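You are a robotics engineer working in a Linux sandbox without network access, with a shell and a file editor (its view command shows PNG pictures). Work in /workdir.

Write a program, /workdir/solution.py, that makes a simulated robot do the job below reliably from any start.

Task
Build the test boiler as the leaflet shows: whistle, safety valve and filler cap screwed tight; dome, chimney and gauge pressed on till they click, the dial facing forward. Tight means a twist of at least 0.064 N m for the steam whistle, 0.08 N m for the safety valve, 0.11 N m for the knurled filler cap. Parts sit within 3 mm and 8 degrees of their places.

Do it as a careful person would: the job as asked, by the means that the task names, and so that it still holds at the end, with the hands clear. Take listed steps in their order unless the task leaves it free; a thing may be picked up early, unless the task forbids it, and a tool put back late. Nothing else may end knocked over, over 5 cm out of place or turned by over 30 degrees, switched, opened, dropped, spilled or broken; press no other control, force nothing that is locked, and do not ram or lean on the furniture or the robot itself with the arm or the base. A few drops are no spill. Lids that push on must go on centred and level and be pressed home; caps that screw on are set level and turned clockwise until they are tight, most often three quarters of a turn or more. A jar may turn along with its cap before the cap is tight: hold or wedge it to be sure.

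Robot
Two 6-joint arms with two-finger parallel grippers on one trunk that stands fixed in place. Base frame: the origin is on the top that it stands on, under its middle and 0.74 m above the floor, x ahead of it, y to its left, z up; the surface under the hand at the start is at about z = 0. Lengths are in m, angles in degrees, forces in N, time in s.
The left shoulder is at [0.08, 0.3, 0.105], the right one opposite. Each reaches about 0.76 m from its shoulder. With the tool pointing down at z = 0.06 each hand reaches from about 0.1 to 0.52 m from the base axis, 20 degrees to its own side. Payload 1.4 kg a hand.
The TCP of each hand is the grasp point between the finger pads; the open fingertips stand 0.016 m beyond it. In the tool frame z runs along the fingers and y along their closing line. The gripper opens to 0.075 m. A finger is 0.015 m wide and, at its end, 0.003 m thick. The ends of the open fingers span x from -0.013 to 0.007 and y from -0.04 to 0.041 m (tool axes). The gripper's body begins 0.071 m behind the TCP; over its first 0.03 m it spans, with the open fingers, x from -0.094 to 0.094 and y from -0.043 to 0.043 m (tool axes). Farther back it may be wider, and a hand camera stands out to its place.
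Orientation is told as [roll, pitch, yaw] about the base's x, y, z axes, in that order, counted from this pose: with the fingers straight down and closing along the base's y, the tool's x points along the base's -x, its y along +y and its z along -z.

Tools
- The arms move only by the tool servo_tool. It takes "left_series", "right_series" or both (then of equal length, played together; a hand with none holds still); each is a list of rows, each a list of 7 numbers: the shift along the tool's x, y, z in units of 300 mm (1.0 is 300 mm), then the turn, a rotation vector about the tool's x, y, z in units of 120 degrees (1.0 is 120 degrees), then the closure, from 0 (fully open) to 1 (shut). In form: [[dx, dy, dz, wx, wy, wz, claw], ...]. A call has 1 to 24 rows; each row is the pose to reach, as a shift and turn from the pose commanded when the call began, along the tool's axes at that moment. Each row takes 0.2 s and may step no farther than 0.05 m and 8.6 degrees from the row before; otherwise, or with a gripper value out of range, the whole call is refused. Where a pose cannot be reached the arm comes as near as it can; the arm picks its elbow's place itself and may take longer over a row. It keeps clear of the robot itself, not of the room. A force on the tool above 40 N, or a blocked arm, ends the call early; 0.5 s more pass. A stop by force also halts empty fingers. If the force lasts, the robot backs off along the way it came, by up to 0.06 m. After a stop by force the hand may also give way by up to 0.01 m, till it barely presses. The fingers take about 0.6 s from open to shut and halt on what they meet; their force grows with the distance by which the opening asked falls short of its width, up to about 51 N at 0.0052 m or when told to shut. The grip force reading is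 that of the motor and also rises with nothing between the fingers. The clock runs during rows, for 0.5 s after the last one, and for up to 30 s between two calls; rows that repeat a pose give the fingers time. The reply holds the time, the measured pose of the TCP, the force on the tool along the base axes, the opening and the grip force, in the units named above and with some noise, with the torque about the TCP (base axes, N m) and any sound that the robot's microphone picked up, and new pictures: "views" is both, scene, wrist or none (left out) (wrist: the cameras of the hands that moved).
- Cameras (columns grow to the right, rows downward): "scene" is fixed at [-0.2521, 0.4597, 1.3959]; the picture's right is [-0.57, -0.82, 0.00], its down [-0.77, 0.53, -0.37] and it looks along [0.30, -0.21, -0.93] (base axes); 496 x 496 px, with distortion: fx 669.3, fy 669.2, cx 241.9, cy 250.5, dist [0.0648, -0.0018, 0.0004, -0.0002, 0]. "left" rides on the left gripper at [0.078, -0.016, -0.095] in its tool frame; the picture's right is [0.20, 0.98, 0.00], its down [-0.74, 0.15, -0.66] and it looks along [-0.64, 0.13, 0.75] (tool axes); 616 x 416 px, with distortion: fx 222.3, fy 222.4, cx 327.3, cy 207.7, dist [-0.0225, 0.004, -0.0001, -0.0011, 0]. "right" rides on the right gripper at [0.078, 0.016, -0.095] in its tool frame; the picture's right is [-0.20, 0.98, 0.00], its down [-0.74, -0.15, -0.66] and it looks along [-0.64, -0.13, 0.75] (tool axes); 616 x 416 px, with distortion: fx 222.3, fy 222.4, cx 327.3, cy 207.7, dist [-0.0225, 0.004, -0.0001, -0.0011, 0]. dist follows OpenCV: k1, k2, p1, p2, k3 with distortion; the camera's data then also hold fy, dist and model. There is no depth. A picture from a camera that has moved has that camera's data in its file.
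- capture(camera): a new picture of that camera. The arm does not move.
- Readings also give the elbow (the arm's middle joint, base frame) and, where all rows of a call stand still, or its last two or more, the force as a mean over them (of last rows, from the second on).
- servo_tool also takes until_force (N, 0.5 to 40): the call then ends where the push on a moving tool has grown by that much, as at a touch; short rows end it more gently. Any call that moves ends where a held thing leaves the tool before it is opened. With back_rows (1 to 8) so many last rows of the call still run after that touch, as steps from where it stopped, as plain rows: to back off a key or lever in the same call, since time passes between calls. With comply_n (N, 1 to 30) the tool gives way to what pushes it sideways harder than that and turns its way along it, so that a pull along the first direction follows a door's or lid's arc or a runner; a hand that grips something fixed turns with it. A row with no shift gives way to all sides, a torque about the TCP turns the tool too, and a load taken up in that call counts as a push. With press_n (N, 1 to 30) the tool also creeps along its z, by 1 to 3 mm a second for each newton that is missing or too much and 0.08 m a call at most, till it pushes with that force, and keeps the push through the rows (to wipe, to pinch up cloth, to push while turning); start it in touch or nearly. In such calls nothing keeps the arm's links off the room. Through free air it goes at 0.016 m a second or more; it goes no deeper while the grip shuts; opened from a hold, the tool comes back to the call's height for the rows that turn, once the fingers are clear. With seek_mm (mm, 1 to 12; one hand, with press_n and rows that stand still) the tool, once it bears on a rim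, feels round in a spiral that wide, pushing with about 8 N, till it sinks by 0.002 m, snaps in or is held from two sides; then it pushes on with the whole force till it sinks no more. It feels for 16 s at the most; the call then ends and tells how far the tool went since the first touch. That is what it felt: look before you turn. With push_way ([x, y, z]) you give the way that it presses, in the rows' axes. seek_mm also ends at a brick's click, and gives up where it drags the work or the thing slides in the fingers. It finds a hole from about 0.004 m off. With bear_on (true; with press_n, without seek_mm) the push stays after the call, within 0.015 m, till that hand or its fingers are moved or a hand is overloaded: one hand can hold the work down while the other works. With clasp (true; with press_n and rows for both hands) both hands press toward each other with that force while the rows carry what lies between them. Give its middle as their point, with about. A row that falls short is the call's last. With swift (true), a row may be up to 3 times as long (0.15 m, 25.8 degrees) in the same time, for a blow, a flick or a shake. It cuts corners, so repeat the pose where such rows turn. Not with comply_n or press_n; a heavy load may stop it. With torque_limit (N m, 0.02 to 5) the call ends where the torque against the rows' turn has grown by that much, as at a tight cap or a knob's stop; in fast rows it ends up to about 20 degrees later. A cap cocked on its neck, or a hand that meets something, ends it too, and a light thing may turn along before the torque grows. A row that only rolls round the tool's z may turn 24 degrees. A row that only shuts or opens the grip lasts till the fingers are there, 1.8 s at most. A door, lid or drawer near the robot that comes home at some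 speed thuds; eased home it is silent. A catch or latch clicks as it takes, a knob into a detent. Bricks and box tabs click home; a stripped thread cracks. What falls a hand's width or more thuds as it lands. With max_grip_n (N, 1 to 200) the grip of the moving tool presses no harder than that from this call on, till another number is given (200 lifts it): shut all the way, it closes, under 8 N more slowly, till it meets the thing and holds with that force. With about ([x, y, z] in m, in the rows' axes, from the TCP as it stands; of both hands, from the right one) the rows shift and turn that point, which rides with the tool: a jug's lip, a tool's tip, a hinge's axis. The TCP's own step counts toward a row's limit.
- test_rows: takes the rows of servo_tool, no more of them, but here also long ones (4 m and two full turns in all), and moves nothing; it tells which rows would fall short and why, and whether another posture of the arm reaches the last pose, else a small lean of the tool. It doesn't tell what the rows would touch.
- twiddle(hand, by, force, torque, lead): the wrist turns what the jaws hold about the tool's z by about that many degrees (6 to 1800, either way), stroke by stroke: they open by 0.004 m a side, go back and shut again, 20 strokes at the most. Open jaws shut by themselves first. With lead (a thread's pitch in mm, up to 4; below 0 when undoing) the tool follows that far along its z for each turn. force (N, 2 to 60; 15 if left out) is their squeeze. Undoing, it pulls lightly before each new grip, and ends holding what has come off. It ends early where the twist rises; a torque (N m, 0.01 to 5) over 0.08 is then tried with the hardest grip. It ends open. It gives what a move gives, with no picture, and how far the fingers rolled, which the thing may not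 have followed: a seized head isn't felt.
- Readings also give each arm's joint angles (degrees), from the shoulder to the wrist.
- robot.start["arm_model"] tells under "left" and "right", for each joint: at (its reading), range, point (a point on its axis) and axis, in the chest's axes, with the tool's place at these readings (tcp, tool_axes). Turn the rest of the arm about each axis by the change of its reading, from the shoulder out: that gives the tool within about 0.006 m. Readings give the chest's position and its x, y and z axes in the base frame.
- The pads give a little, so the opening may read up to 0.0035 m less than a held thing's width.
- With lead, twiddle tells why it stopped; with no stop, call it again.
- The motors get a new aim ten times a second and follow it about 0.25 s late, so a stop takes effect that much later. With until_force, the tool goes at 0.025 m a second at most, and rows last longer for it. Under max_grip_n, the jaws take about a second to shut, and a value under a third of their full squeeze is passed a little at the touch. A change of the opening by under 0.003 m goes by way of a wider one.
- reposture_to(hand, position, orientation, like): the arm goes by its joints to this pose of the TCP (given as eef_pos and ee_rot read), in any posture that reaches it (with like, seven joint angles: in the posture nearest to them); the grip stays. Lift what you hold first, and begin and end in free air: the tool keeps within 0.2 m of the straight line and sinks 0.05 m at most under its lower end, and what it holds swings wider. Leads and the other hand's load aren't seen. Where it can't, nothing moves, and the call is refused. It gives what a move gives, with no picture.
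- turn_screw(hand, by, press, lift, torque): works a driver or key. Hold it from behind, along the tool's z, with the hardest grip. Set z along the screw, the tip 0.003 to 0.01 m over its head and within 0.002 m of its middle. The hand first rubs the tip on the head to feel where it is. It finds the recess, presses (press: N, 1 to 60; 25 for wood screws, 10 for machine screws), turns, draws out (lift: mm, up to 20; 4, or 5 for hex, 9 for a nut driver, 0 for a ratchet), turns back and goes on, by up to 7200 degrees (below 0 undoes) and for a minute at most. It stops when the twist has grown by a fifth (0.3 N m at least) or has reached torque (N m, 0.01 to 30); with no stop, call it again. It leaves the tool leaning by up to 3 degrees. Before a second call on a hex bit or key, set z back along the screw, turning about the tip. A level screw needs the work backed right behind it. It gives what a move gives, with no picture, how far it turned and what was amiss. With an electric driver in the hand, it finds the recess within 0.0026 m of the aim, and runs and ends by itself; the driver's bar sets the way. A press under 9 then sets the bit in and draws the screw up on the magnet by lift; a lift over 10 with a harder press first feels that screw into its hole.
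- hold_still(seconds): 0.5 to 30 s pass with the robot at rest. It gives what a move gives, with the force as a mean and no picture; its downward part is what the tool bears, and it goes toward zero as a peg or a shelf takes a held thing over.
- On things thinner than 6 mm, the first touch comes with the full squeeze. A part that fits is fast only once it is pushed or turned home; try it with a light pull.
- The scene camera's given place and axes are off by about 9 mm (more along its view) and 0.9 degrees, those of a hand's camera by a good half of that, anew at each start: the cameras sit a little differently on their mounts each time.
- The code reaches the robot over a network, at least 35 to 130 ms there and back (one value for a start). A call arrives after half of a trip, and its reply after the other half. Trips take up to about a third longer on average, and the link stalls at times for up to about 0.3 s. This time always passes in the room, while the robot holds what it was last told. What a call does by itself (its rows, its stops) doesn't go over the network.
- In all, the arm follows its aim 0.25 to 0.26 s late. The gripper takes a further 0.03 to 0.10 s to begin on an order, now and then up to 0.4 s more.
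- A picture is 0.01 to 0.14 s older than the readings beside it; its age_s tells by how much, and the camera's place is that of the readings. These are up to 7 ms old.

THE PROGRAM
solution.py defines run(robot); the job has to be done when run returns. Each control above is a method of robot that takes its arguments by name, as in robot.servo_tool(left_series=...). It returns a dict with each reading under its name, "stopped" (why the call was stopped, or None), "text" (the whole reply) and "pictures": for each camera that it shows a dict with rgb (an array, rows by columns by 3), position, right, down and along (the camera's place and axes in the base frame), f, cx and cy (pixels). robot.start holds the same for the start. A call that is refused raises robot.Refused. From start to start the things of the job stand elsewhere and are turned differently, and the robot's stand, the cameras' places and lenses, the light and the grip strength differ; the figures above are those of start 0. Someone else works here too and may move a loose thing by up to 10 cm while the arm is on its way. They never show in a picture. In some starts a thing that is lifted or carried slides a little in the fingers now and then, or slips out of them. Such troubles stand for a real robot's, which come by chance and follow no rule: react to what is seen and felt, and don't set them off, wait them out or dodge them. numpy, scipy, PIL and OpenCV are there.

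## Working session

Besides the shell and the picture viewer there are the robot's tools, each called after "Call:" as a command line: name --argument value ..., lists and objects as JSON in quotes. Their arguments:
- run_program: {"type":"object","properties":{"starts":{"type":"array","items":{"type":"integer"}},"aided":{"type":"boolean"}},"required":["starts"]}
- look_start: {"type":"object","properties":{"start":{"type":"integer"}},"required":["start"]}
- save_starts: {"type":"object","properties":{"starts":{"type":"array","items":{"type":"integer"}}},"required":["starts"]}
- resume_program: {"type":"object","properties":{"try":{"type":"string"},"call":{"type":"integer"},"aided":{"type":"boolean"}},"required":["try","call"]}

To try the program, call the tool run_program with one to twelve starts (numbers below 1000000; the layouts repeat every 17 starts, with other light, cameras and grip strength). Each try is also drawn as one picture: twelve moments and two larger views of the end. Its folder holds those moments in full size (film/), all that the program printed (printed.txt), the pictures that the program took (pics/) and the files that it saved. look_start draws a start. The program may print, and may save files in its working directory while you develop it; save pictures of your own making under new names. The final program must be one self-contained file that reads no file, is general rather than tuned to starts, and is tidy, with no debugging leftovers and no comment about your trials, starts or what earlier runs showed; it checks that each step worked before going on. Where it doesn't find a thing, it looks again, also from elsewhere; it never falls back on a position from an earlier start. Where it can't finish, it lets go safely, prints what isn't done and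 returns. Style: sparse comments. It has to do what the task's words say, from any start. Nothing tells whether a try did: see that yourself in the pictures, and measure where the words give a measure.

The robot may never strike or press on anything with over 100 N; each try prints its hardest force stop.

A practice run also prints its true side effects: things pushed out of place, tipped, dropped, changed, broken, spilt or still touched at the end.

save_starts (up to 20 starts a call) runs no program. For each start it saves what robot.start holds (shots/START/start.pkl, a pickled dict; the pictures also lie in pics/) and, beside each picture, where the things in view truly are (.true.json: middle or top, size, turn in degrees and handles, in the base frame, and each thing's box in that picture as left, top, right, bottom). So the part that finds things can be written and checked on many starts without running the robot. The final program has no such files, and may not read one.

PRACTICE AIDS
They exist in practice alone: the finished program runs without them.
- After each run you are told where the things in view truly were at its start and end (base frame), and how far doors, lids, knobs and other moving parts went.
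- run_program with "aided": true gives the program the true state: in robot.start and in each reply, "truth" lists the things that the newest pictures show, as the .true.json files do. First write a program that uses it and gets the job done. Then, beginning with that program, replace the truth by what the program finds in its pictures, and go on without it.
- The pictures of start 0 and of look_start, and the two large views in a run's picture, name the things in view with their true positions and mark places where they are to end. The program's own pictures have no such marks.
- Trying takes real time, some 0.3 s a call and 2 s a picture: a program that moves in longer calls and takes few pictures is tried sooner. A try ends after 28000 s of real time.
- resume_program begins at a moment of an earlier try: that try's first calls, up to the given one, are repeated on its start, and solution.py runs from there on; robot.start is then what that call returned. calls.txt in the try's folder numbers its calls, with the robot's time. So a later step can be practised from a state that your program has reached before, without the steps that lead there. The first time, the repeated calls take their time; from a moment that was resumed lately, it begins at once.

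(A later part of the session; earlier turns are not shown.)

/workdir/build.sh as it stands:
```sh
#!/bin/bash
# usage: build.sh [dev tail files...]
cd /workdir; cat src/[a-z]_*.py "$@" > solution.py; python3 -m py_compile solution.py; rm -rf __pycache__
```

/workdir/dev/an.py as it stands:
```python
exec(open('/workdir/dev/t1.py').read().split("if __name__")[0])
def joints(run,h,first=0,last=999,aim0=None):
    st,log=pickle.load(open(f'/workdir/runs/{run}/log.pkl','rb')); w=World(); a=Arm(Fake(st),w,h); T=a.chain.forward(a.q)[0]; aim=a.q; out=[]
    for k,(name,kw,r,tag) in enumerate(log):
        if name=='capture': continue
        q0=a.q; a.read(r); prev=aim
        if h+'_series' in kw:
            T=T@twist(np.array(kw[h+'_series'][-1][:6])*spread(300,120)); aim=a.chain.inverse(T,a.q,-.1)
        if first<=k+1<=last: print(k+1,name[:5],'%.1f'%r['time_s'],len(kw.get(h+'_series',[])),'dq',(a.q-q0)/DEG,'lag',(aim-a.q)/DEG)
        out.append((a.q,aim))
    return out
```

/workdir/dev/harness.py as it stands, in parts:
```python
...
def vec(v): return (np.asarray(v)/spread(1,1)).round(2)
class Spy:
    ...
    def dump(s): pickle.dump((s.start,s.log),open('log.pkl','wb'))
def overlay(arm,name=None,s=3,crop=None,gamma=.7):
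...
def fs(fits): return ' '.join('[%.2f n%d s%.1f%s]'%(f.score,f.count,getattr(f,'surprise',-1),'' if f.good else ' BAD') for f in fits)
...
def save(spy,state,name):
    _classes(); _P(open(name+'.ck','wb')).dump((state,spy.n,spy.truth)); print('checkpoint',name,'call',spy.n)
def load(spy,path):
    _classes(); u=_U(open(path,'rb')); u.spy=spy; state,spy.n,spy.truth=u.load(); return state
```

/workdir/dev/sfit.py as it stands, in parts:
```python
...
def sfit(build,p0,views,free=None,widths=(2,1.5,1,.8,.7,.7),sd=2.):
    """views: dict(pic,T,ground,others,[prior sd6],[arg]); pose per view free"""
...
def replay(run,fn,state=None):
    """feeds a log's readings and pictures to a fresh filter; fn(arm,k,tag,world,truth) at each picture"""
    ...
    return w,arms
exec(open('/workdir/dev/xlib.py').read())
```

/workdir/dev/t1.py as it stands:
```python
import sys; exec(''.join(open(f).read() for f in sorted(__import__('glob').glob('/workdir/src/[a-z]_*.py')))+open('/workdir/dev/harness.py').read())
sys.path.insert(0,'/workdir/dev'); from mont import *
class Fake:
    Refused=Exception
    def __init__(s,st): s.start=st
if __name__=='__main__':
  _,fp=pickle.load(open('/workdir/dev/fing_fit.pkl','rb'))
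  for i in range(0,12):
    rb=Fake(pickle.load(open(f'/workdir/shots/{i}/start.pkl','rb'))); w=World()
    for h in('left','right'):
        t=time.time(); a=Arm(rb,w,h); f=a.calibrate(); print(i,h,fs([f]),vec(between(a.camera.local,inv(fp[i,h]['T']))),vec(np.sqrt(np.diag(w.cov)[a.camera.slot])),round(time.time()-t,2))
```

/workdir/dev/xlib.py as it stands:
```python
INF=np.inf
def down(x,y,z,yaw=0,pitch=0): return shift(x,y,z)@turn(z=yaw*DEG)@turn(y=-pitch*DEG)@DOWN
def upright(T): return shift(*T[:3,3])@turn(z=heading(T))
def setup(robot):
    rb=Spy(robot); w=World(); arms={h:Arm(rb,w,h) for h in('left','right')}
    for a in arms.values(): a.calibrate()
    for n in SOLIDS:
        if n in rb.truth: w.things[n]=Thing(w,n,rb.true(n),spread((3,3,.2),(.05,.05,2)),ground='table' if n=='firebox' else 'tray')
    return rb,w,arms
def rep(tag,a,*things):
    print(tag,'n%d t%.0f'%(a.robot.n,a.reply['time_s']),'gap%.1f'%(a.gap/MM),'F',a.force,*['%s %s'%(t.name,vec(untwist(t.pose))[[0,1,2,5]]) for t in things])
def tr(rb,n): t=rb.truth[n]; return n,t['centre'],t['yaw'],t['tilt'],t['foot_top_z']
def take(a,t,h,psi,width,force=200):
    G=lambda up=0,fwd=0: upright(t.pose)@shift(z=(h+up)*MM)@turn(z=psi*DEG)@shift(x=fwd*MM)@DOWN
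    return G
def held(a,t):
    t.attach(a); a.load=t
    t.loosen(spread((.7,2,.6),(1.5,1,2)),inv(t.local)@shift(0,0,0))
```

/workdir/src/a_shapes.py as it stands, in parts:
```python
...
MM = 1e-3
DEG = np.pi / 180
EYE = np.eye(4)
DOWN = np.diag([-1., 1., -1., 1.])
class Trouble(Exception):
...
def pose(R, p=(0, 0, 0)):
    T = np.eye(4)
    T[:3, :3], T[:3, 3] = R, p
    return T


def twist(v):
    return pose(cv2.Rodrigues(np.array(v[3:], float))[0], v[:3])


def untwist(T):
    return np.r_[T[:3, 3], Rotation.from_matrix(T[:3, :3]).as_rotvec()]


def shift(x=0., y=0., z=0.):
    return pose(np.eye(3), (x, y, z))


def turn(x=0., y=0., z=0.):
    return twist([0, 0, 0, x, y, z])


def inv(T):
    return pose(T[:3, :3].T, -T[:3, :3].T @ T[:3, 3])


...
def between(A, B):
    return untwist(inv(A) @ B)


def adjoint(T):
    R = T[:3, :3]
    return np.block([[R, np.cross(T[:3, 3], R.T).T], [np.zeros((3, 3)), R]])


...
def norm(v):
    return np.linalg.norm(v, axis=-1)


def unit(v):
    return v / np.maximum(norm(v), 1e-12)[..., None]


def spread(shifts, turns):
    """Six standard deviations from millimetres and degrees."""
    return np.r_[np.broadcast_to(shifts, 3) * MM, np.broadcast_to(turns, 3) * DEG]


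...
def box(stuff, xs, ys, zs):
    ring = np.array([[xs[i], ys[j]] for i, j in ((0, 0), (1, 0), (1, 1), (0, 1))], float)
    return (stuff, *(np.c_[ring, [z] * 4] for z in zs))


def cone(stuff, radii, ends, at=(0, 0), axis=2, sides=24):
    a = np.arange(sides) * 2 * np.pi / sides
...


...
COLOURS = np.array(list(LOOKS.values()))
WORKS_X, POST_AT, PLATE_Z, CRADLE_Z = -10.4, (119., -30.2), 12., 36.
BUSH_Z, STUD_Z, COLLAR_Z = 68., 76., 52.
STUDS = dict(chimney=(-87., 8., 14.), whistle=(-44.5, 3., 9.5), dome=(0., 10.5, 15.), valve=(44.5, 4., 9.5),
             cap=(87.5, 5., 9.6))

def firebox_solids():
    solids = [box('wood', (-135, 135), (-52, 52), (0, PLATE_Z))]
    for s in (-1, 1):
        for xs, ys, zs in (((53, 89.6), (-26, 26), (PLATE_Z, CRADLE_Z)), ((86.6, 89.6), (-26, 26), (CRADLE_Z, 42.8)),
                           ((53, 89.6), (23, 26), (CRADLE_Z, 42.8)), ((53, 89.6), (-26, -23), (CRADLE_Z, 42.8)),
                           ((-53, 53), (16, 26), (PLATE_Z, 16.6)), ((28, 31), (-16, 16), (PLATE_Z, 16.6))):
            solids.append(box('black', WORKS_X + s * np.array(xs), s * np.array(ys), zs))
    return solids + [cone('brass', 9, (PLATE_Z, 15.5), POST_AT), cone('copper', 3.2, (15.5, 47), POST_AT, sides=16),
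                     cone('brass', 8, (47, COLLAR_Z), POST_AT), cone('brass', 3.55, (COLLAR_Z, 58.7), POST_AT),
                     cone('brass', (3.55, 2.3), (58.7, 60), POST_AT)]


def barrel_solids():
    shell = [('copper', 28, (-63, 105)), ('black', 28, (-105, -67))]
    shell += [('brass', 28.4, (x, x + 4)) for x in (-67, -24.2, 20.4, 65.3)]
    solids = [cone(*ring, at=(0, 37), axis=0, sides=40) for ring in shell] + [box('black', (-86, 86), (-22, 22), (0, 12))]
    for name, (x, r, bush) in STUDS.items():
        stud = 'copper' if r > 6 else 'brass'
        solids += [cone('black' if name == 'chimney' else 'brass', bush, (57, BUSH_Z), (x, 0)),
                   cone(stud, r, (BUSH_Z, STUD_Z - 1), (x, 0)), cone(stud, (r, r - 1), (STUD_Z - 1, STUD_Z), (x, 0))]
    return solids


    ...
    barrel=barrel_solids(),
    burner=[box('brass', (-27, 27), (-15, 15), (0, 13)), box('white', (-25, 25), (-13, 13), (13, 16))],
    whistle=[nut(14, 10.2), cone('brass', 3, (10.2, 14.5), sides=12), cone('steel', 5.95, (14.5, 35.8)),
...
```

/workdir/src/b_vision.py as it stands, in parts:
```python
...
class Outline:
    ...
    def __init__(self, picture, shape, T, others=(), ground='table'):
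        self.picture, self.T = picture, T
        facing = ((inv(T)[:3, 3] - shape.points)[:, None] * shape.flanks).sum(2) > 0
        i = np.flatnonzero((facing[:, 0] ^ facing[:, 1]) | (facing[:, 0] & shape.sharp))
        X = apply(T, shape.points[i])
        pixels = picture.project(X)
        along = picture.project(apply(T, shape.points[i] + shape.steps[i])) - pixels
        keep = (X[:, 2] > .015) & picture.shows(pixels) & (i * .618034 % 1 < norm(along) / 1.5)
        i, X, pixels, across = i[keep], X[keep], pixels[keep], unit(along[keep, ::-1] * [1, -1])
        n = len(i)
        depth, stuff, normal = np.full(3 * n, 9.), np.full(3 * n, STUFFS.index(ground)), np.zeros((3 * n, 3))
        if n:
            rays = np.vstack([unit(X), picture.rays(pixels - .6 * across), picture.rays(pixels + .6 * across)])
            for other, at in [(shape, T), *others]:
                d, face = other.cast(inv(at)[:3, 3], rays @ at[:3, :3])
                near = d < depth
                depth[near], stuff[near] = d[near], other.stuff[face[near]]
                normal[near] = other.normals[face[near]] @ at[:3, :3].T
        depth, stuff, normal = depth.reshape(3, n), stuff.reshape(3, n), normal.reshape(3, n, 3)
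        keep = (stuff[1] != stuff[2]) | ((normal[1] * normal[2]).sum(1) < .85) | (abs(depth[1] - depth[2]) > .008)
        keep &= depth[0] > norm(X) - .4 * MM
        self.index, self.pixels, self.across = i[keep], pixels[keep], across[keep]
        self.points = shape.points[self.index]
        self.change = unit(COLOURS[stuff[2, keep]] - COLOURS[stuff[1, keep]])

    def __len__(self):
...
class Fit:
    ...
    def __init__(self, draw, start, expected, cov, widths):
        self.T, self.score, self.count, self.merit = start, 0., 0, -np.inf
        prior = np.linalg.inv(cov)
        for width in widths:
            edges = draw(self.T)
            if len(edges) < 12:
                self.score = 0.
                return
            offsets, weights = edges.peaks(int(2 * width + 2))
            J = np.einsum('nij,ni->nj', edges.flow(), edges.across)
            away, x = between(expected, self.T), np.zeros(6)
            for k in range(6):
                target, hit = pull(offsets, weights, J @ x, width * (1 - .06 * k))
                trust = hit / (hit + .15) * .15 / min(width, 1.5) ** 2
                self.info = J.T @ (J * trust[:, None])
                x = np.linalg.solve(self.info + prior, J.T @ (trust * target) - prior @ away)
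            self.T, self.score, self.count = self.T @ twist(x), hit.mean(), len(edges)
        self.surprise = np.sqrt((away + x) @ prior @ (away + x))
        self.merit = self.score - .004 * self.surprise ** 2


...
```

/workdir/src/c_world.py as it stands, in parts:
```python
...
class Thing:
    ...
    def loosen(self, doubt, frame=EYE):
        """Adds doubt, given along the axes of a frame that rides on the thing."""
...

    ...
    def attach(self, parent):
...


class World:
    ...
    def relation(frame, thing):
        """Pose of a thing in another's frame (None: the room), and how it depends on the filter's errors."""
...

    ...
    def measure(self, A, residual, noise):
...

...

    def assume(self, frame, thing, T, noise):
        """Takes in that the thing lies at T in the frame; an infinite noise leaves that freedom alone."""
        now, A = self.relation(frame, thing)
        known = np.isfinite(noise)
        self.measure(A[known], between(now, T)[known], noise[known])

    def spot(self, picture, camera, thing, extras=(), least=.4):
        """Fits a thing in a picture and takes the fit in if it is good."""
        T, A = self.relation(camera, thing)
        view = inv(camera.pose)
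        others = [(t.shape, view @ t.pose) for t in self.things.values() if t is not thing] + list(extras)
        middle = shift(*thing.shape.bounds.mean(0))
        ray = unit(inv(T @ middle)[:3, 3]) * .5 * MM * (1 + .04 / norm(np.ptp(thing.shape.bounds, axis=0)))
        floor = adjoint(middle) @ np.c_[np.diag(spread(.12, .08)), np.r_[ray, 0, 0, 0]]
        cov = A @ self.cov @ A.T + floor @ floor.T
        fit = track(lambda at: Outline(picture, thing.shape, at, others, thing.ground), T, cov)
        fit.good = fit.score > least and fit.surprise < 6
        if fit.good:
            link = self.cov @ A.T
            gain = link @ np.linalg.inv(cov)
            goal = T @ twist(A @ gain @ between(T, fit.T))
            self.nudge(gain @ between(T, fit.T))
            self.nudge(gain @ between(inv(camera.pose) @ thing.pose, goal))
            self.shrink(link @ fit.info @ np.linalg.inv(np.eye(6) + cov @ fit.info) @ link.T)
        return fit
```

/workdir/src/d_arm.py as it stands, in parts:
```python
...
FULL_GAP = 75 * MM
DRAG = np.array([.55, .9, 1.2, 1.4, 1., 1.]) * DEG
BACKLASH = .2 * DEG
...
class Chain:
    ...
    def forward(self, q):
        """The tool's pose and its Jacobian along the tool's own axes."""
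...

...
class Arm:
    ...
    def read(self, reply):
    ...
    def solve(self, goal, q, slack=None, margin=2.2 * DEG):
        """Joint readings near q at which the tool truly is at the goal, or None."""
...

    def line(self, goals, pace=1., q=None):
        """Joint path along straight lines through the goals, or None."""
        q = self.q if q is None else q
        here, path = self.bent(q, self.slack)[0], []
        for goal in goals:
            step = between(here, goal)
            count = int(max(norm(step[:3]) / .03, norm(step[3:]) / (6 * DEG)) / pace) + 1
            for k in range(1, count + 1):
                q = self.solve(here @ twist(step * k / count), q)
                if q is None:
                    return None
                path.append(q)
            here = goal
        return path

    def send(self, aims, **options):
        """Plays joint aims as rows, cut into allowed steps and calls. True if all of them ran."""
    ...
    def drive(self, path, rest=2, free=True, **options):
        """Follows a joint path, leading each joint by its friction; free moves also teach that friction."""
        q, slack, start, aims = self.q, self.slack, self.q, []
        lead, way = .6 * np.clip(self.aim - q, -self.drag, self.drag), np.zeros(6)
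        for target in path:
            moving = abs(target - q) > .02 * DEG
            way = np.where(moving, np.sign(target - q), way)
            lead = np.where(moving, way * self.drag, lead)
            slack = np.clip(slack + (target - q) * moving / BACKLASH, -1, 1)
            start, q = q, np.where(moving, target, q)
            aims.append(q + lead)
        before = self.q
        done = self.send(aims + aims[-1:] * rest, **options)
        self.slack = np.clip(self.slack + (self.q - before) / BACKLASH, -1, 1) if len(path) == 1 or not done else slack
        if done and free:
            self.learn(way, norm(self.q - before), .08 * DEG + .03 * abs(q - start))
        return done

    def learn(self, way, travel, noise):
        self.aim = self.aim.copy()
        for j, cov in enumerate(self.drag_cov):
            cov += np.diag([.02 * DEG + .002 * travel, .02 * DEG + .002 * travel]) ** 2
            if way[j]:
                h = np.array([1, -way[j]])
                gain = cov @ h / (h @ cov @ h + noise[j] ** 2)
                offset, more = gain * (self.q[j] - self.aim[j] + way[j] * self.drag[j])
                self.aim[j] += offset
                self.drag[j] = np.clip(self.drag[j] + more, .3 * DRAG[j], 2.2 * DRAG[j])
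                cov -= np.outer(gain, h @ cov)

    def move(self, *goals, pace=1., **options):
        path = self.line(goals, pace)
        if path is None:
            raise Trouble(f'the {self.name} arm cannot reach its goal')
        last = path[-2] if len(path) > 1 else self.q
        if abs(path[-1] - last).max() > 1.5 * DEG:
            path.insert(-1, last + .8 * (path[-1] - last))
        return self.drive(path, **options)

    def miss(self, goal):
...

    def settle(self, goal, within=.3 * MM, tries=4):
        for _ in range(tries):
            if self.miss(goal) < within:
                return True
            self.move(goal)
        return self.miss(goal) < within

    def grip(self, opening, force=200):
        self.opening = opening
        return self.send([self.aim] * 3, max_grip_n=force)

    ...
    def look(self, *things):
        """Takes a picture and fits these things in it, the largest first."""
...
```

View /workdir/v/a.png

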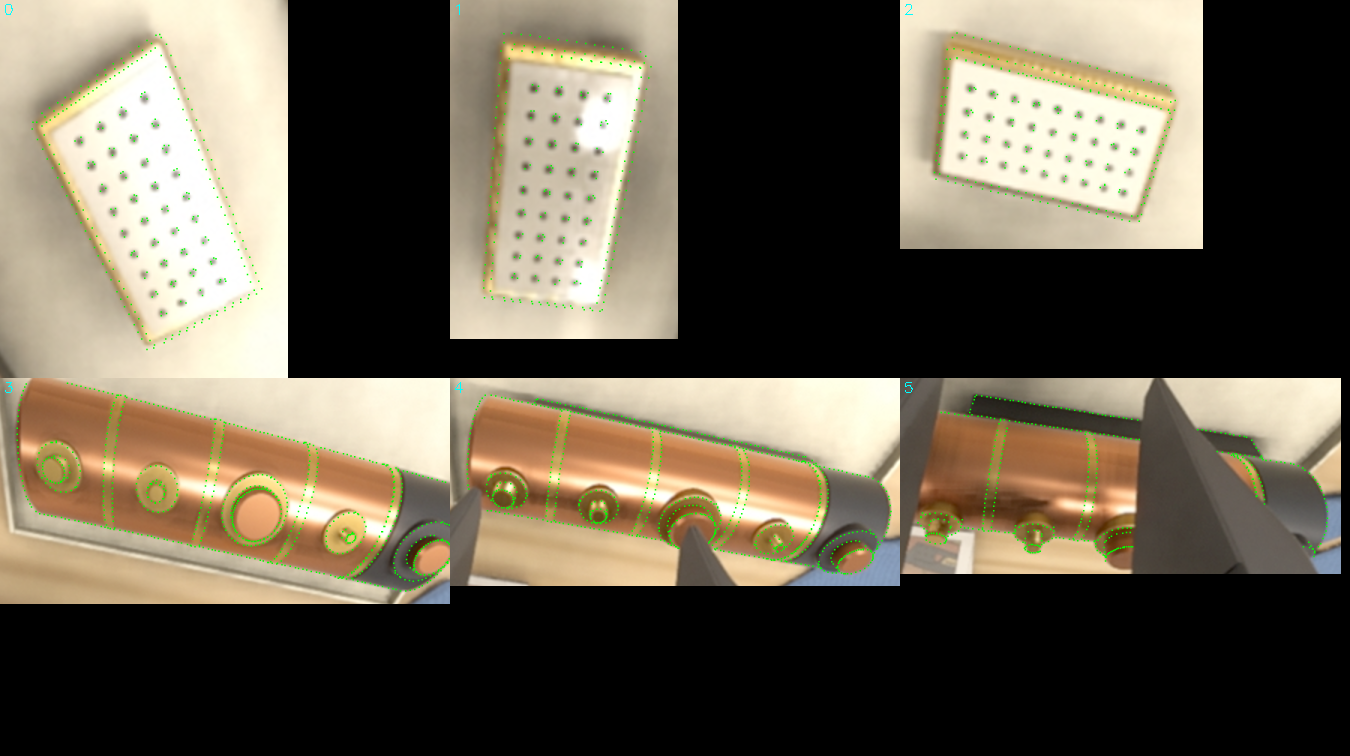

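```bash
cd /workdir; python3 - <<'E'
import re
def sub(f,a,b):
    s=open(f).read(); assert s.count(a)==1,(f,a,s.count(a)); open(f,'w').write(s.replace(a,b))
open('dev/ed.py','w').write('''def sub(f,a,b):
    f='/workdir/'+f; s=open(f).read(); assert s.count(a)==1,(f,a,s.count(a)); open(f,'w').write(s.replace(a,b))
def cut(f,a,b,new):
    f='/workdir/'+f; s=open(f).read(); assert s.count(a)==1,(f,a,s.count(a)); i=s.index(a); j=s.index(b,i+1) if b else len(s); open(f,'w').write(s[:i]+new+s[j:])
''')
E
python3 - <<'E'
exec(open('/workdir/dev/ed.py').read())
A='src/a_shapes.py'
cut(A,"    burner=[box","    whistle=","""    burner=[box('brass', (-27, 27), (-15, 15), (0, 15.3)), box('white', (-25.5, 25.5), (-13.3, 13.3), (15.3, 16)),
            *(cone('black', .7, (16, 16.02), (5 * i, 5 * j - 7.5), sides=8) for i in range(-4, 5) for j in range(4))],
""")
cut(A,"BUSH_Z, STUD_Z","\n\ndef firebox","""BUSH_Z, STUD_Z, COLLAR_Z = 68.5, 76., 52.
STUDS = dict(chimney=(-87., 8., 14.), whistle=(-45., 2.6, 9.2), dome=(0., 10.5, 14.8), valve=(45., 3.9, 9.2),
             cap=(87., 4.8, 9.2))
""")
cut(A,"    shell = [('copper'","    for name, (x, r","""    shell = [('copper', 28.1, (-63.6, 105.5)), ('black', 28, (-105, -67.6))]
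    shell += [('brass', 28.5, (x, x + 4)) for x in (-67.6, -24.7, 20.1, 64.9)]
    solids = [cone(*ring, at=(0, 36.8), axis=0, sides=40) for ring in shell]
    solids.append(box('black', (-86, 86), (-21.8, 21.8), (0, 17)))
""")
B='src/b_vision.py'
sub(B,"""        self.change = unit(COLOURS[stuff[2, keep]] - COLOURS[stuff[1, keep]])
""","""        change = COLOURS[stuff[2, keep]] - COLOURS[stuff[1, keep]]
        self.change, self.contrast = unit(change), np.clip(norm(change) / .5, .2, 1)
""")
sub(B,"self.T @ twist(x), hit.mean(), len(edges)","self.T @ twist(x), np.average(hit, weights=edges.contrast), len(edges)")
C='src/c_world.py'
cut(C,"    def assume","    def spot",'''    def assume(self, frame, thing, T, noise, point=EYE):
        """Takes in that a point of the thing lies at T in the frame; infinite noise leaves that freedom alone."""
        now, A = self.relation(frame, thing)
        known = np.isfinite(noise)
        self.measure((adjoint(inv(point)) @ A)[known], between(now @ point, T)[known], noise[known])

''')
D='src/d_arm.py'
sub(D,"self.learn(way, norm(self.q - before), .08 * DEG + .03 * abs(q - start))","self.learn(way, way != 0, norm(self.q - before), .25 * DEG)")
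cut(D,"    def learn","    def move",'''    def learn(self, way, moved, travel, noise):
        """Updates each joint's friction, and the aim that the motors are taken to hold."""
        self.aim = self.aim.copy()
        for j, cov in enumerate(self.drag_cov):
            cov += np.eye(2) * (.025 * DEG + .002 * travel) ** 2
            if moved[j]:
                h = np.array([1, -way[j]])
                gain = cov @ h / (h @ cov @ h + noise ** 2)
                offset, more = gain * (self.q[j] - self.aim[j] + way[j] * self.drag[j])
                self.aim[j] += offset
                self.drag[j] = np.clip(self.drag[j] + more, .5 * DRAG[j], 2 * DRAG[j])
                cov -= np.outer(gain, h @ cov)

    def dither(self, q, size=1.7, free=True, **options):
        """Rocks the joints about q with a fading swing, which leaves them there in spite of their friction."""
        J = self.chain.forward(q)[1]
        sways = [np.array([1, a, b, c, d, 1]) * self.drag for a in (1, -1) for b in (1, -1) for c in (1, -1) for d in (1, -1)]
        sway = min(sways, key=lambda s: norm(J[:3] @ s))
        swings = np.repeat(np.linspace(size, .3, 11) * (-1) ** np.arange(11), 2)
        done = self.send([q + swing * sway for swing in swings] + [q], **options)
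        self.slack = np.zeros(6)
        if done and free:
            self.learn(np.zeros(6), np.ones(6), 0, .07 * DEG)
        return done

''')
cut(D,"    def settle","    def grip",'''    def settle(self, goal, within=.4 * MM, tries=3):
        if self.miss(goal) > 3 * MM:
            self.move(goal)
        for _ in range(tries):
            if self.miss(goal) < within:
                break
            self.dither(self.need(goal))

''')
sub(D,"    def line(self",'''    def need(self, goal):
        q = self.solve(goal, self.q, np.zeros(6))
        if q is None:
            raise Trouble(f'the {self.name} arm cannot reach its goal')
        return q

    def line(self''')
sub(D,"np.array([.55, .9, 1.2, 1.4, 1., 1.]) * DEG","np.array([.55, .9, 1.1, 1.1, 1., .95]) * DEG")
sub(D,"q, slack, start, aims = self.q, self.slack, self.q, []","q, slack, aims = self.q, self.slack, []")
sub(D,"start, q = q, np.where(moving, target, q)","q = np.where(moving, target, q)")
cut('dev/xlib.py',"def take(",None,'''def grasp_of(h,psi): return shift(z=h*MM)@turn(z=psi*DEG)@DOWN
def up(T,mm): return shift(z=mm*MM)@T
def seize(a,t,G,flat=True):
    t.attach(a); a.load=t
    t.loosen(spread((.4,3,.4),(2,.7,3)),G)
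    a.world.assume(a,t,EYE,spread((INF,.3,INF),(.4,INF,.4 if flat else INF)),G)
def inhand(a,t,G): return vec(untwist(t.local@G))
def sd(w,fr,t): A=w.relation(fr,t)[1]; return vec(np.sqrt(np.diag(A@w.cov@A.T)))
''')
E
cat > dev/x3.py <<'E'
def run(robot):
    rb,w,arms=setup(robot); a=arms['left']; T=w.things; fb,br,bu=T['firebox'],T['barrel'],T['burner']
    try:
        a.move(down(.25,.27,.15),down(.22,.22,.14)); print(fs(a.look(fb)))
        a.move(down(.24,.36,.14,0),down(.24,.47,.15,0)); print(fs(a.look(br)))
        a.move(down(.17,.45,.12,0)); print(fs(a.look(br,bu)))
        G=grasp_of(22.5,90)
        a.move(up(bu.pose@G,40)); print(fs(a.look(br,bu))); rep('v',a,br,bu)
        a.move(up(bu.pose@G,8)); a.settle(bu.pose@G); print('miss',vec(between(a.pose,bu.pose@G)))
        print(fs(a.look(bu))); rep('v',a,bu)
        a.grip(0,25); rep('gripped',a); print(a.reply['text']); seize(a,bu,G); print(inhand(a,bu,G))
        a.move(up(a.pose,60)); print(fs(a.look(br,bu)),inhand(a,bu,G),sd(w,a,bu)); rep('up',a,bu); print(tr(rb,'burner'))
        seat=shift(WORKS_X*MM,0,PLATE_Z*MM); goal=lambda h: up(fb.pose@seat@inv(bu.local),h)
        a.move(up(a.pose,25),goal(70)); print(fs(a.look(fb,bu)),inhand(a,bu,G))
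        a.move(goal(12)); print(fs(a.look(fb,bu)),inhand(a,bu,G),sd(w,fb,bu))
        a.settle(goal(8)); print('miss',vec(between(a.pose,goal(8)))); print(fs(a.look(fb,bu)),vec(between(fb.pose@seat,bu.pose))); overlay(a,'o1')
        save(rb,(w,arms),'burner_hover')
        a.move(goal(-1.5),pace=.1,free=False); print('down',vec(between(fb.pose@seat,bu.pose)),a.force)
        print(fs(a.look(fb,bu)),vec(between(fb.pose@seat,bu.pose)),inhand(a,bu,G)); print(tr(rb,'burner'))
        bu.attach(fb); bu.loosen(spread(.7,1)); bu.ground='wood'; a.grip(.064); a.move(up(a.pose,50))
        print(fs(a.look(fb,bu)),vec(between(seat,bu.local))); print(tr(rb,'burner'),tr(rb,'firebox')); overlay(a,'o2')
        save(rb,(w,arms),'burner_done')
    finally: rb.dump()
E
./build.sh dev/harness.py dev/xlib.py dev/x3.py; python3 dev/dry.py 0 | tail -1
```

```text
[0.00 n1589 s0.0 BAD] [0.00 n642 s0.0 BAD]Traceback (most recent call last):
  File "<stdin>", line 6, in <module>
  File "<string>", line 4, in cut
AssertionError: ('/workdir/src/a_shapes.py', 'BUSH_Z, STUD_Z', 2)
Traceback (most recent call last):
  File "/workdir/dev/dry.py", line 22, in <module>
    os.chdir('/tmp'); run(Rb()); print('dry ok')
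                      ~~~^^^^^^
  File "<string>", line 785, in run
NameError: name 'grasp_of' is not defined
```

```bash
cd /workdir; python3 - <<'E'
exec(open('/workdir/dev/ed.py').read())
A='src/a_shapes.py'
cut(A,"BUSH_Z, STUD_Z, COLLAR_Z","\n\ndef firebox","""BUSH_Z, STUD_Z, COLLAR_Z = 68.5, 76., 52.
STUDS = dict(chimney=(-87., 8., 14.), whistle=(-45., 2.6, 9.2), dome=(0., 10.5, 14.8), valve=(45., 3.9, 9.2),
             cap=(87., 4.8, 9.2))
""")
cut(A,"    shell = [('copper'","    for name, (x, r","""    shell = [('copper', 28.1, (-63.6, 105.5)), ('black', 28, (-105, -67.6))]
    shell += [('brass', 28.5, (x, x + 4)) for x in (-67.6, -24.7, 20.1, 64.9)]
    solids = [cone(*ring, at=(0, 36.8), axis=0, sides=40) for ring in shell]
    solids.append(box('black', (-86, 86), (-21.8, 21.8), (0, 17)))
""")
B='src/b_vision.py'
sub(B,"""        self.change = unit(COLOURS[stuff[2, keep]] - COLOURS[stuff[1, keep]])
""","""        change = COLOURS[stuff[2, keep]] - COLOURS[stuff[1, keep]]
        self.change, self.contrast = unit(change), np.clip(norm(change) / .5, .2, 1)
""")
sub(B,"self.T @ twist(x), hit.mean(), len(edges)","self.T @ twist(x), np.average(hit, weights=edges.contrast), len(edges)")
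C='src/c_world.py'
cut(C,"    def assume","    def spot",'''    def assume(self, frame, thing, T, noise, point=EYE):
        """Takes in that a point of the thing lies at T in the frame; infinite noise leaves that freedom alone."""
        now, A = self.relation(frame, thing)
        known = np.isfinite(noise)
        self.measure((adjoint(inv(point)) @ A)[known], between(now @ point, T)[known], noise[known])

''')
D='src/d_arm.py'
sub(D,"self.learn(way, norm(self.q - before), .08 * DEG + .03 * abs(q - start))","self.learn(way, way != 0, norm(self.q - before), .25 * DEG)")
cut(D,"    def learn","    def move",'''    def learn(self, way, moved, travel, noise):
        """Updates each joint's friction, and the aim that the motors are taken to hold."""
        self.aim = self.aim.copy()
        for j, cov in enumerate(self.drag_cov):
            cov += np.eye(2) * (.025 * DEG + .002 * travel) ** 2
            if moved[j]:
                h = np.array([1, -way[j]])
                gain = cov @ h / (h @ cov @ h + noise ** 2)
                offset, more = gain * (self.q[j] - self.aim[j] + way[j] * self.drag[j])
                self.aim[j] += offset
                self.drag[j] = np.clip(self.drag[j] + more, .5 * DRAG[j], 2 * DRAG[j])
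                cov -= np.outer(gain, h @ cov)

    def dither(self, q, size=1.7, free=True, **options):
        """Rocks the joints about q with a fading swing, which leaves them there in spite of their friction."""
        J = self.chain.forward(q)[1]
        sways = [np.array([1, a, b, c, d, 1]) * self.drag for a in (1, -1) for b in (1, -1) for c in (1, -1) for d in (1, -1)]
        sway = min(sways, key=lambda s: norm(J[:3] @ s))
        swings = np.repeat(np.linspace(size, .3, 11) * (-1) ** np.arange(11), 2)
        done = self.send([q + swing * sway for swing in swings] + [q], **options)
        self.slack = np.zeros(6)
        if done and free:
            self.learn(np.zeros(6), np.ones(6), 0, .07 * DEG)
        return done

''')
cut(D,"    def settle","    def grip",'''    def settle(self, goal, within=.4 * MM, tries=3):
        if self.miss(goal) > 3 * MM:
            self.move(goal)
        for _ in range(tries):
            if self.miss(goal) < within:
                break
            self.dither(self.need(goal))

''')
sub(D,"    def line(self",'''    def need(self, goal):
        q = self.solve(goal, self.q, np.zeros(6))
        if q is None:
            raise Trouble(f'the {self.name} arm cannot reach its goal')
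        return q

    def line(self''')
sub(D,"np.array([.55, .9, 1.2, 1.4, 1., 1.]) * DEG","np.array([.55, .9, 1.1, 1.1, 1., .95]) * DEG")
sub(D,"q, slack, start, aims = self.q, self.slack, self.q, []","q, slack, aims = self.q, self.slack, []")
sub(D,"start, q = q, np.where(moving, target, q)","q = np.where(moving, target, q)")
cut('dev/xlib.py',"def take(",None,'''def grasp_of(h,psi): return shift(z=h*MM)@turn(z=psi*DEG)@DOWN
def up(T,mm): return shift(z=mm*MM)@T
def seize(a,t,G,flat=True):
    t.attach(a); a.load=t
    t.loosen(spread((.4,3,.4),(2,.7,3)),G)
    a.world.assume(a,t,EYE,spread((INF,.3,INF),(.4,INF,.4 if flat else INF)),G)
def inhand(a,t,G): return vec(untwist(t.local@G))
def sd(w,fr,t): A=w.relation(fr,t)[1]; return vec(np.sqrt(np.diag(A@w.cov@A.T)))
''')
E
./build.sh dev/harness.py dev/xlib.py dev/x3.py; python3 dev/dry.py 0 2>&1| tail -3
```

```text
('burner', [0.133, 0.445, 0.012], -90.0, 0, [0.004, 0.02]) ('firebox', [0.185, 0.195, 0.03], -90.0, 0, [0.0, 0.06])
checkpoint burner_done call 25
dry ok
```

Call:
run_program --starts '[0]' --aided true

```text
start 0: the program crashed; ended at 41 s after 23 calls; force stops 0; side effects: boiler burner is still touched; picture: runs/011_start0/film.png
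truly, at the start (base frame, m): ceramic burner middle [0.133, 0.445, 0.012], turned -90.0 degrees; copper boiler barrel middle [0.207, 0.495, 0.042], turned -90.0 degrees; steam whistle middle [0.141, -0.021, 0.024], turned -95.0 degrees; safety valve middle [0.136, -0.087, 0.02], turned -95.0 degrees; knurled filler cap middle [0.131, -0.153, 0.014], turned -95.0 degrees; brass steam dome middle [0.217, -0.027, 0.018], turned -95.0 degrees; black chimney middle [0.211, -0.093, 0.04], turned -95.0 degrees; pressure gauge middle [0.206, -0.159, 0.027], turned -95.0 degrees; boiler leaflet middle [0.427, 0.205, 0.133], turned -90.0 degrees; boiler firebox middle [0.185, 0.195, 0.03], turned -90.0 degrees; shallow cream tray middle [0.175, 0.495, 0.007], turned -90.0 degrees; shallow white tray middle [0.174, -0.09, 0.007], turned -95.0 degrees; yellow duster middle [0.562, 0.524, 0.019], its own corners [[0.654, 0.587, 0.015], [0.647, 0.48, 0.003], [0.454, 0.465, 0.005], [0.603, 0.625, 0.015]], 30% lying open; blue sock middle [0.4, 0.669, 0.003], its own corners (two of the hem, then the upper outer ends) [[0.219, 0.713, 0.006], [0.394, 0.585, 0.002], [0.594, 0.684, 0.003], [0.557, 0.75, 0.006]], the middle of its top edge [0.372, 0.681, 0.002], 100% lying open
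truly, at the end (base frame, m): ceramic burner middle [0.152, 0.364, 0.06], turned -91.0 degrees; copper boiler barrel middle [0.21, 0.501, 0.042], turned -90.0 degrees; steam whistle middle [0.141, -0.021, 0.024], turned -95.0 degrees; safety valve middle [0.136, -0.087, 0.02], turned -95.0 degrees; knurled filler cap middle [0.131, -0.153, 0.014], turned -95.0 degrees; brass steam dome middle [0.217, -0.027, 0.018], turned -95.0 degrees; black chimney middle [0.211, -0.093, 0.04], turned -95.0 degrees; pressure gauge middle [0.206, -0.159, 0.027], turned -95.0 degrees; shallow cream tray middle [0.176, 0.497, 0.007], turned -90.0 degrees; boiler firebox middle [0.185, 0.195, 0.03], turned -90.0 degrees; boiler leaflet middle [0.427, 0.205, 0.133], turned -90.0 degrees; shallow white tray middle [0.174, -0.09, 0.007], turned -95.0 degrees; blue sock middle [0.4, 0.669, 0.003], its own corners (two of the hem, then the upper outer ends) [[0.219, 0.713, 0.006], [0.394, 0.585, 0.002], [0.594, 0.684, 0.003], [0.557, 0.75, 0.006]], the middle of its top edge [0.372, 0.681, 0.002], 100% lying open; yellow duster middle [0.562, 0.524, 0.019], its own corners [[0.654, 0.587, 0.015], [0.647, 0.48, 0.003], [0.454, 0.465, 0.005], [0.603, 0.625, 0.015]], 30% lying open
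1.8]
left_wrist_force: [-4.3, -2.7, 26.9]
left_mean force: [-6.37, -5.1, 25.92]
left_moment: [-0.74, -1.42, -0.16]
left_finger_gap: 0.0483
left_grip_force: 22.8
left_joint angles: [-53.9, -16.7, 0.0, 139.9, 53.7, 90.1, -55.7]
left_elbow: [0.0283, 0.2537, 0.3566]
right_eef_pos: [0.4007, -0.2925, 0.1225]
right_ee_rot: [1.1, 0.1, -0.5]
right_wrist_force: [0.3, -0.4, -0.2]
right_mean force: [0.04, 0.22, 0.08]
right_moment: [0.01, 0.03, 0.02]
right_finger_gap: 0.0751
right_grip_force: 0.1
right_joint angles: [0.6, 25.5, 0.0, 73.8, 80.7, 88.9, 1.1]
right_elbow: [0.1958, -0.3011, 0.345]
left joints allow a turn about the tool's z of: [60.0, -180.0]
chest position: [0.0002, -0.0, 0.1051]
chest axes: [[1.0, 0.0, 0.0002], [0.0, 1.0, 0.0004], [-0.0002, -0.0004, 1.0]]
[ 1.15 -0.12  8.94  0.02  0.63 -0.01]
[0.46 n985 s5.1] [0.54 n640 s1.8] [ 0.47 -0.03  8.89  0.18  0.53 -0.29] [0.24 0.67 0.65 0.5  0.35 0.28]
up n17 t36 gap47.8 F [ 0.4 -1.  -3.4] burner [130.21 444.99  40.84 -91.5 ]
('burner', [0.135, 0.45, 0.047], -91.0, 1, [0.039, 0.055])
[0.34 n1775 s4.5 BAD] [0.50 n640 s0.9] [ 0.47 -0.02  8.78  0.26  0.47 -0.34]
[0.34 n1756 s4.5 BAD] [0.50 n640 s0.5] [ 0.49 -0.02  8.72  0.32  0.43 -0.35] [2.52 2.8  1.2  0.48 0.43 0.59]
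Traceback (most recent call last):
  File "solution.py", line 818, in run
    a.settle(goal(8)); print('miss',vec(between(a.pose,goal(8)))); print(fs(a.look(fb,bu)),vec(between(fb.pose@seat,bu.pose))); overlay(a,'o1')
    ~~~~~~~~^^^^^^^^^
  File "solution.py", line 715, in settle
    self.dither(self.need(goal))
    ~~~~~~~~~~~^^^^^^^^^^^^^^^^^
  File "solution.py", line 690, in dither
    done = self.send([q + swing * sway for swing in swings] + [q], **options)
  File "solution.py", line 641, in send
    self.read(self.robot.servo_tool(**series, **options, views='none' if rows else views))
              ~~~~~~~~~~~~~~~~~~~~~^^^^^^^^^^^^^^^^^^^^^^^^^^^^^^^^^^^^^^^^^^^^^^^^^^^^^^
  File "solution.py", line 754, in call
    r=f(**kw); s.n+=1; s.note(r); s.log.append((k,kw,r,s.tag)); return r
Refused: row 4 steps farther than a row can; nothing moved
```

```bash
cd /workdir; head -12 runs/011_start0/printed.txt | cut -c1-200; python3 -c "
exec(open('dev/an.py').read())
st,log=pickle.load(open('runs/011_start0/log.pkl','rb'))
for k,(n,kw,r,t) in enumerate(log):
    if n!='capture': print(k+1,len(kw['left_series']),r['left_eef_pos'],r['left_ee_rot'],r['left_wrist_force'],r['stopped'],r['text'][:150].split('time_s')[0].replace('\n','|'))
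"
```

```text
[0.62 n1973 s1.0]
[0.38 n1889 s1.8 BAD]
[0.46 n1505 s1.4] [0.50 n650 s0.6]
[0.44 n1036 s1.5] [0.59 n672 s1.4]
v n8 t12 gap75.1 F [2.7 1.2 0.4] barrel [207.27 495.89   4.05 -89.78] burner [132.16 445.09   3.95 -90.2 ]
miss [-0.4  -1.83  8.32  1.07 -0.04  0.19]
[0.50 n715 s2.5]
v n14 t31 gap74.4 F [ -5.6 -11.   23. ] burner [132.32 444.97   3.88 -89.93]
gripped n15 t34 gap48.3 F [-4.3 -2.7 26.9]
time_s: 33.7
left_eef_pos: [0.1307, 0.4589, 0.0326]
left_ee_rot: [2.6, -1.7, -1.8]
1 8 [0.2202, 0.22, 0.1391] [0.1, -0.2, -0.1] [2.3, 0.4, 1.1] None 
3 12 [0.241, 0.4677, 0.1483] [0.5, -1.6, -0.8] [-2.5, -2.0, -2.4] None 
5 6 [0.1726, 0.4493, 0.1179] [0.8, -1.6, -0.9] [2.8, -0.1, 1.3] None 
7 6 [0.13, 0.4565, 0.0652] [1.9, -1.3, -1.4] [2.7, 1.2, 0.4] None 
9 5 [0.1256, 0.4518, 0.0404] [1.0, -0.5, -1.2] [-1.4, -3.8, 12.9] None 
10 4 [0.1267, 0.4517, 0.0366] [1.6, -0.8, -1.3] [-3.9, -8.6, 21.3] None 
11 23 [0.1277, 0.4536, 0.036] [2.1, -1.2, -0.8] [-4.3, -6.8, 14.6] None 
12 23 [0.1283, 0.4563, 0.0348] [3.0, -0.9, -0.7] [-5.4, -10.7, 22.0] None 
13 23 [0.1293, 0.4587, 0.034] [3.3, -1.2, -0.9] [-5.6, -11.0, 23.0] None 
15 3 [0.1307, 0.4589, 0.0326] [2.6, -1.7, -1.8] [-4.3, -2.7, 26.9] None 
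16 6 [0.1306, 0.4606, 0.0711] [2.5, -1.7, -2.3] [0.4, -1.0, -3.4] None 
18 13 [0.1523, 0.3701, 0.0837] [0.6, -3.1, -3.1] [1.1, 2.1, 0.4] None 
20 9 [0.1517, 0.369, 0.0836] [0.5, -3.0, -2.2] [0.0, 2.2, 0.0] None 
22 9 [0.1516, 0.3689, 0.0835] [0.5, -2.9, -2.2] [1.0, 2.1, 0.5] None 
```

View /workdir/runs/011_start0/film.png

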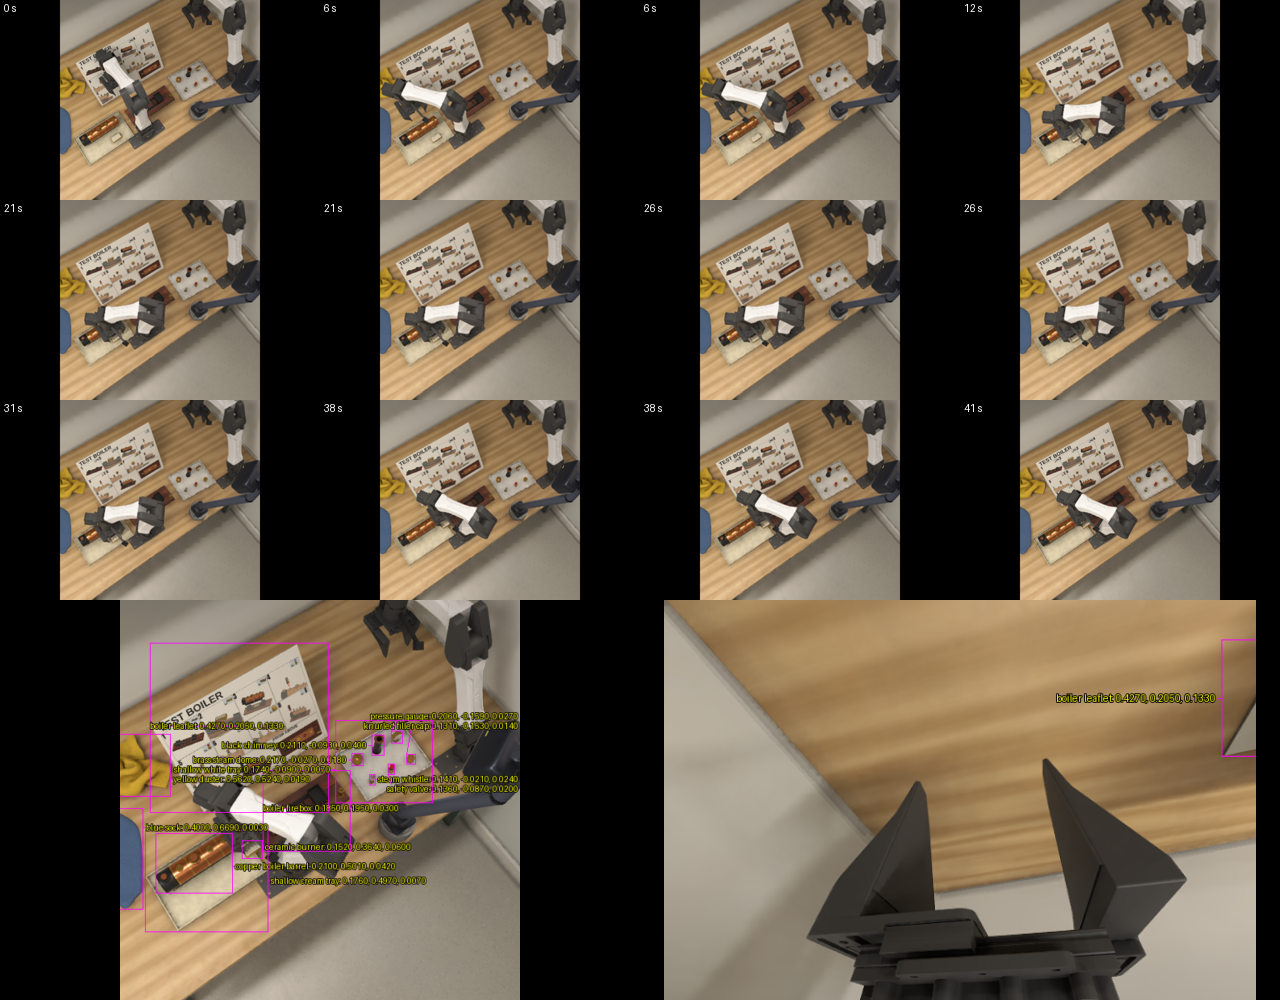

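```bash
cd /workdir
cat > dev/x4.py <<'E'
def run(robot):
    rb=Spy(robot); out=[]; rng=np.random.default_rng(1)
    for h,sg in(('left',1),('right',-1)):
        r=robot.start; T0=pose(Rotation.from_euler('xyz',r[h+'_ee_rot'],degrees=True).as_matrix(),r[h+'_eef_pos'])@DOWN
        for k in range(110 if h=='left' else 40):
            az=rng.uniform(-100,70)*sg; z=rng.uniform(.015,.16); roll=rng.uniform(-110,110); pitch=rng.choice([0,0,rng.uniform(-25,40)])
            Ts=[shift(.06,.3*sg)@turn(z=az*DEG)@shift(rad,0,z)@turn(y=-pitch*DEG)@turn(z=roll*DEG)@DOWN for rad in np.r_[np.linspace(.2,.04,21)]]
            Ts=[shift(.06,.3*sg)@turn(z=az*DEG/2)@shift(.25,0,.12)@turn(z=roll*DEG/2)@DOWN]+Ts
            res=robot.test_rows(**{h+'_series':[[*map(float,between(T0,T)/spread(300,120)),0.] for T in Ts]})
            out.append((h,az,z,roll,pitch,Ts,res['text']))
            if k<2: print(res['text'][:700],list(res))
    pickle.dump(out,open('reach.pkl','wb'))
E
./build.sh dev/harness.py dev/xlib.py dev/x4.py
```

```text
(no output)
```

Call:
run_program --starts '[0]' --aided true

```text
start 0: the program ran to its end; ended at 10 s after 150 calls; force stops 0; side effects: none; picture: runs/012_start0/film.png
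truly, at the start (base frame, m): ceramic burner middle [0.133, 0.445, 0.012], turned -90.0 degrees; copper boiler barrel middle [0.207, 0.495, 0.042], turned -90.0 degrees; steam whistle middle [0.141, -0.021, 0.024], turned -95.0 degrees; safety valve middle [0.136, -0.087, 0.02], turned -95.0 degrees; knurled filler cap middle [0.131, -0.153, 0.014], turned -95.0 degrees; brass steam dome middle [0.217, -0.027, 0.018], turned -95.0 degrees; black chimney middle [0.211, -0.093, 0.04], turned -95.0 degrees; pressure gauge middle [0.206, -0.159, 0.027], turned -95.0 degrees; boiler leaflet middle [0.427, 0.205, 0.133], turned -90.0 degrees; boiler firebox middle [0.185, 0.195, 0.03], turned -90.0 degrees; shallow cream tray middle [0.175, 0.495, 0.007], turned -90.0 degrees; shallow white tray middle [0.174, -0.09, 0.007], turned -95.0 degrees; yellow duster middle [0.562, 0.524, 0.019], its own corners [[0.654, 0.587, 0.015], [0.647, 0.48, 0.003], [0.454, 0.465, 0.005], [0.603, 0.625, 0.015]], 30% lying open; blue sock middle [0.4, 0.669, 0.003], its own corners (two of the hem, then the upper outer ends) [[0.219, 0.713, 0.006], [0.394, 0.585, 0.002], [0.594, 0.684, 0.003], [0.557, 0.75, 0.006]], the middle of its top edge [0.372, 0.681, 0.002], 100% lying open
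truly, at the end (base frame, m): ceramic burner middle [0.133, 0.445, 0.012], turned -90.0 degrees; copper boiler barrel middle [0.207, 0.495, 0.042], turned -90.0 degrees; steam whistle middle [0.141, -0.021, 0.024], turned -95.0 degrees; safety valve middle [0.136, -0.087, 0.02], turned -95.0 degrees; knurled filler cap middle [0.131, -0.153, 0.014], turned -95.0 degrees; brass steam dome middle [0.217, -0.027, 0.018], turned -95.0 degrees; black chimney middle [0.211, -0.093, 0.04], turned -95.0 degrees; pressure gauge middle [0.206, -0.159, 0.027], turned -95.0 degrees; boiler leaflet middle [0.427, 0.205, 0.133], turned -90.0 degrees; boiler firebox middle [0.185, 0.195, 0.03], turned -90.0 degrees; shallow cream tray middle [0.175, 0.495, 0.007], turned -90.0 degrees; shallow white tray middle [0.174, -0.09, 0.007], turned -95.0 degrees; yellow duster middle [0.562, 0.524, 0.019], its own corners [[0.654, 0.587, 0.015], [0.647, 0.48, 0.003], [0.454, 0.465, 0.005], [0.603, 0.625, 0.015]], 30% lying open; blue sock middle [0.4, 0.669, 0.003], its own corners (two of the hem, then the upper outer ends) [[0.219, 0.713, 0.006], [0.394, 0.585, 0.002], [0.594, 0.684, 0.003], [0.557, 0.75, 0.006]], the middle of its top edge [0.372, 0.681, 0.002], 100% lying open
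left hand would fall short: row 11, 12, 13, 14, 15, 16, 17, 18, 19, 20, 21, 22 (row 11: joint 4 at its end (1 is at the shoulder); short by 0.007 m and 0.0 degrees; no clear posture reaches the last pose from here) ['stopped', 'text', 'left hand would fall short', 'truth', 'pictures']
left hand would fall short: row 18, 19, 20, 21, 22 (row 18: joint 4 at its end (1 is at the shoulder); short by 0.006 m and 0.0 degrees; no clear posture reaches the last pose from here) ['stopped', 'text', 'left hand would fall short', 'truth', 'pictures']
right hand would fall short: row 15, 16, 17, 18, 19, 20, 21, 22 (row 15: the arm would meet the robot's body; short by 0.004 m and 0.0 degrees; no clear posture reaches the last pose from here) ['stopped', 'text', 'right hand would fall short', 'truth', 'pictures']
right hand would fall short: row 11, 12, 13, 14, 15, 16, 17, 18, 19, 20, 21, 22 (row 11: the arm would meet the robot's body; short by 0.005 m and 0.0 degrees; no clear posture reaches the last pose from here) ['stopped', 'text', 'right hand would fall short', 'truth', 'pictures']
```

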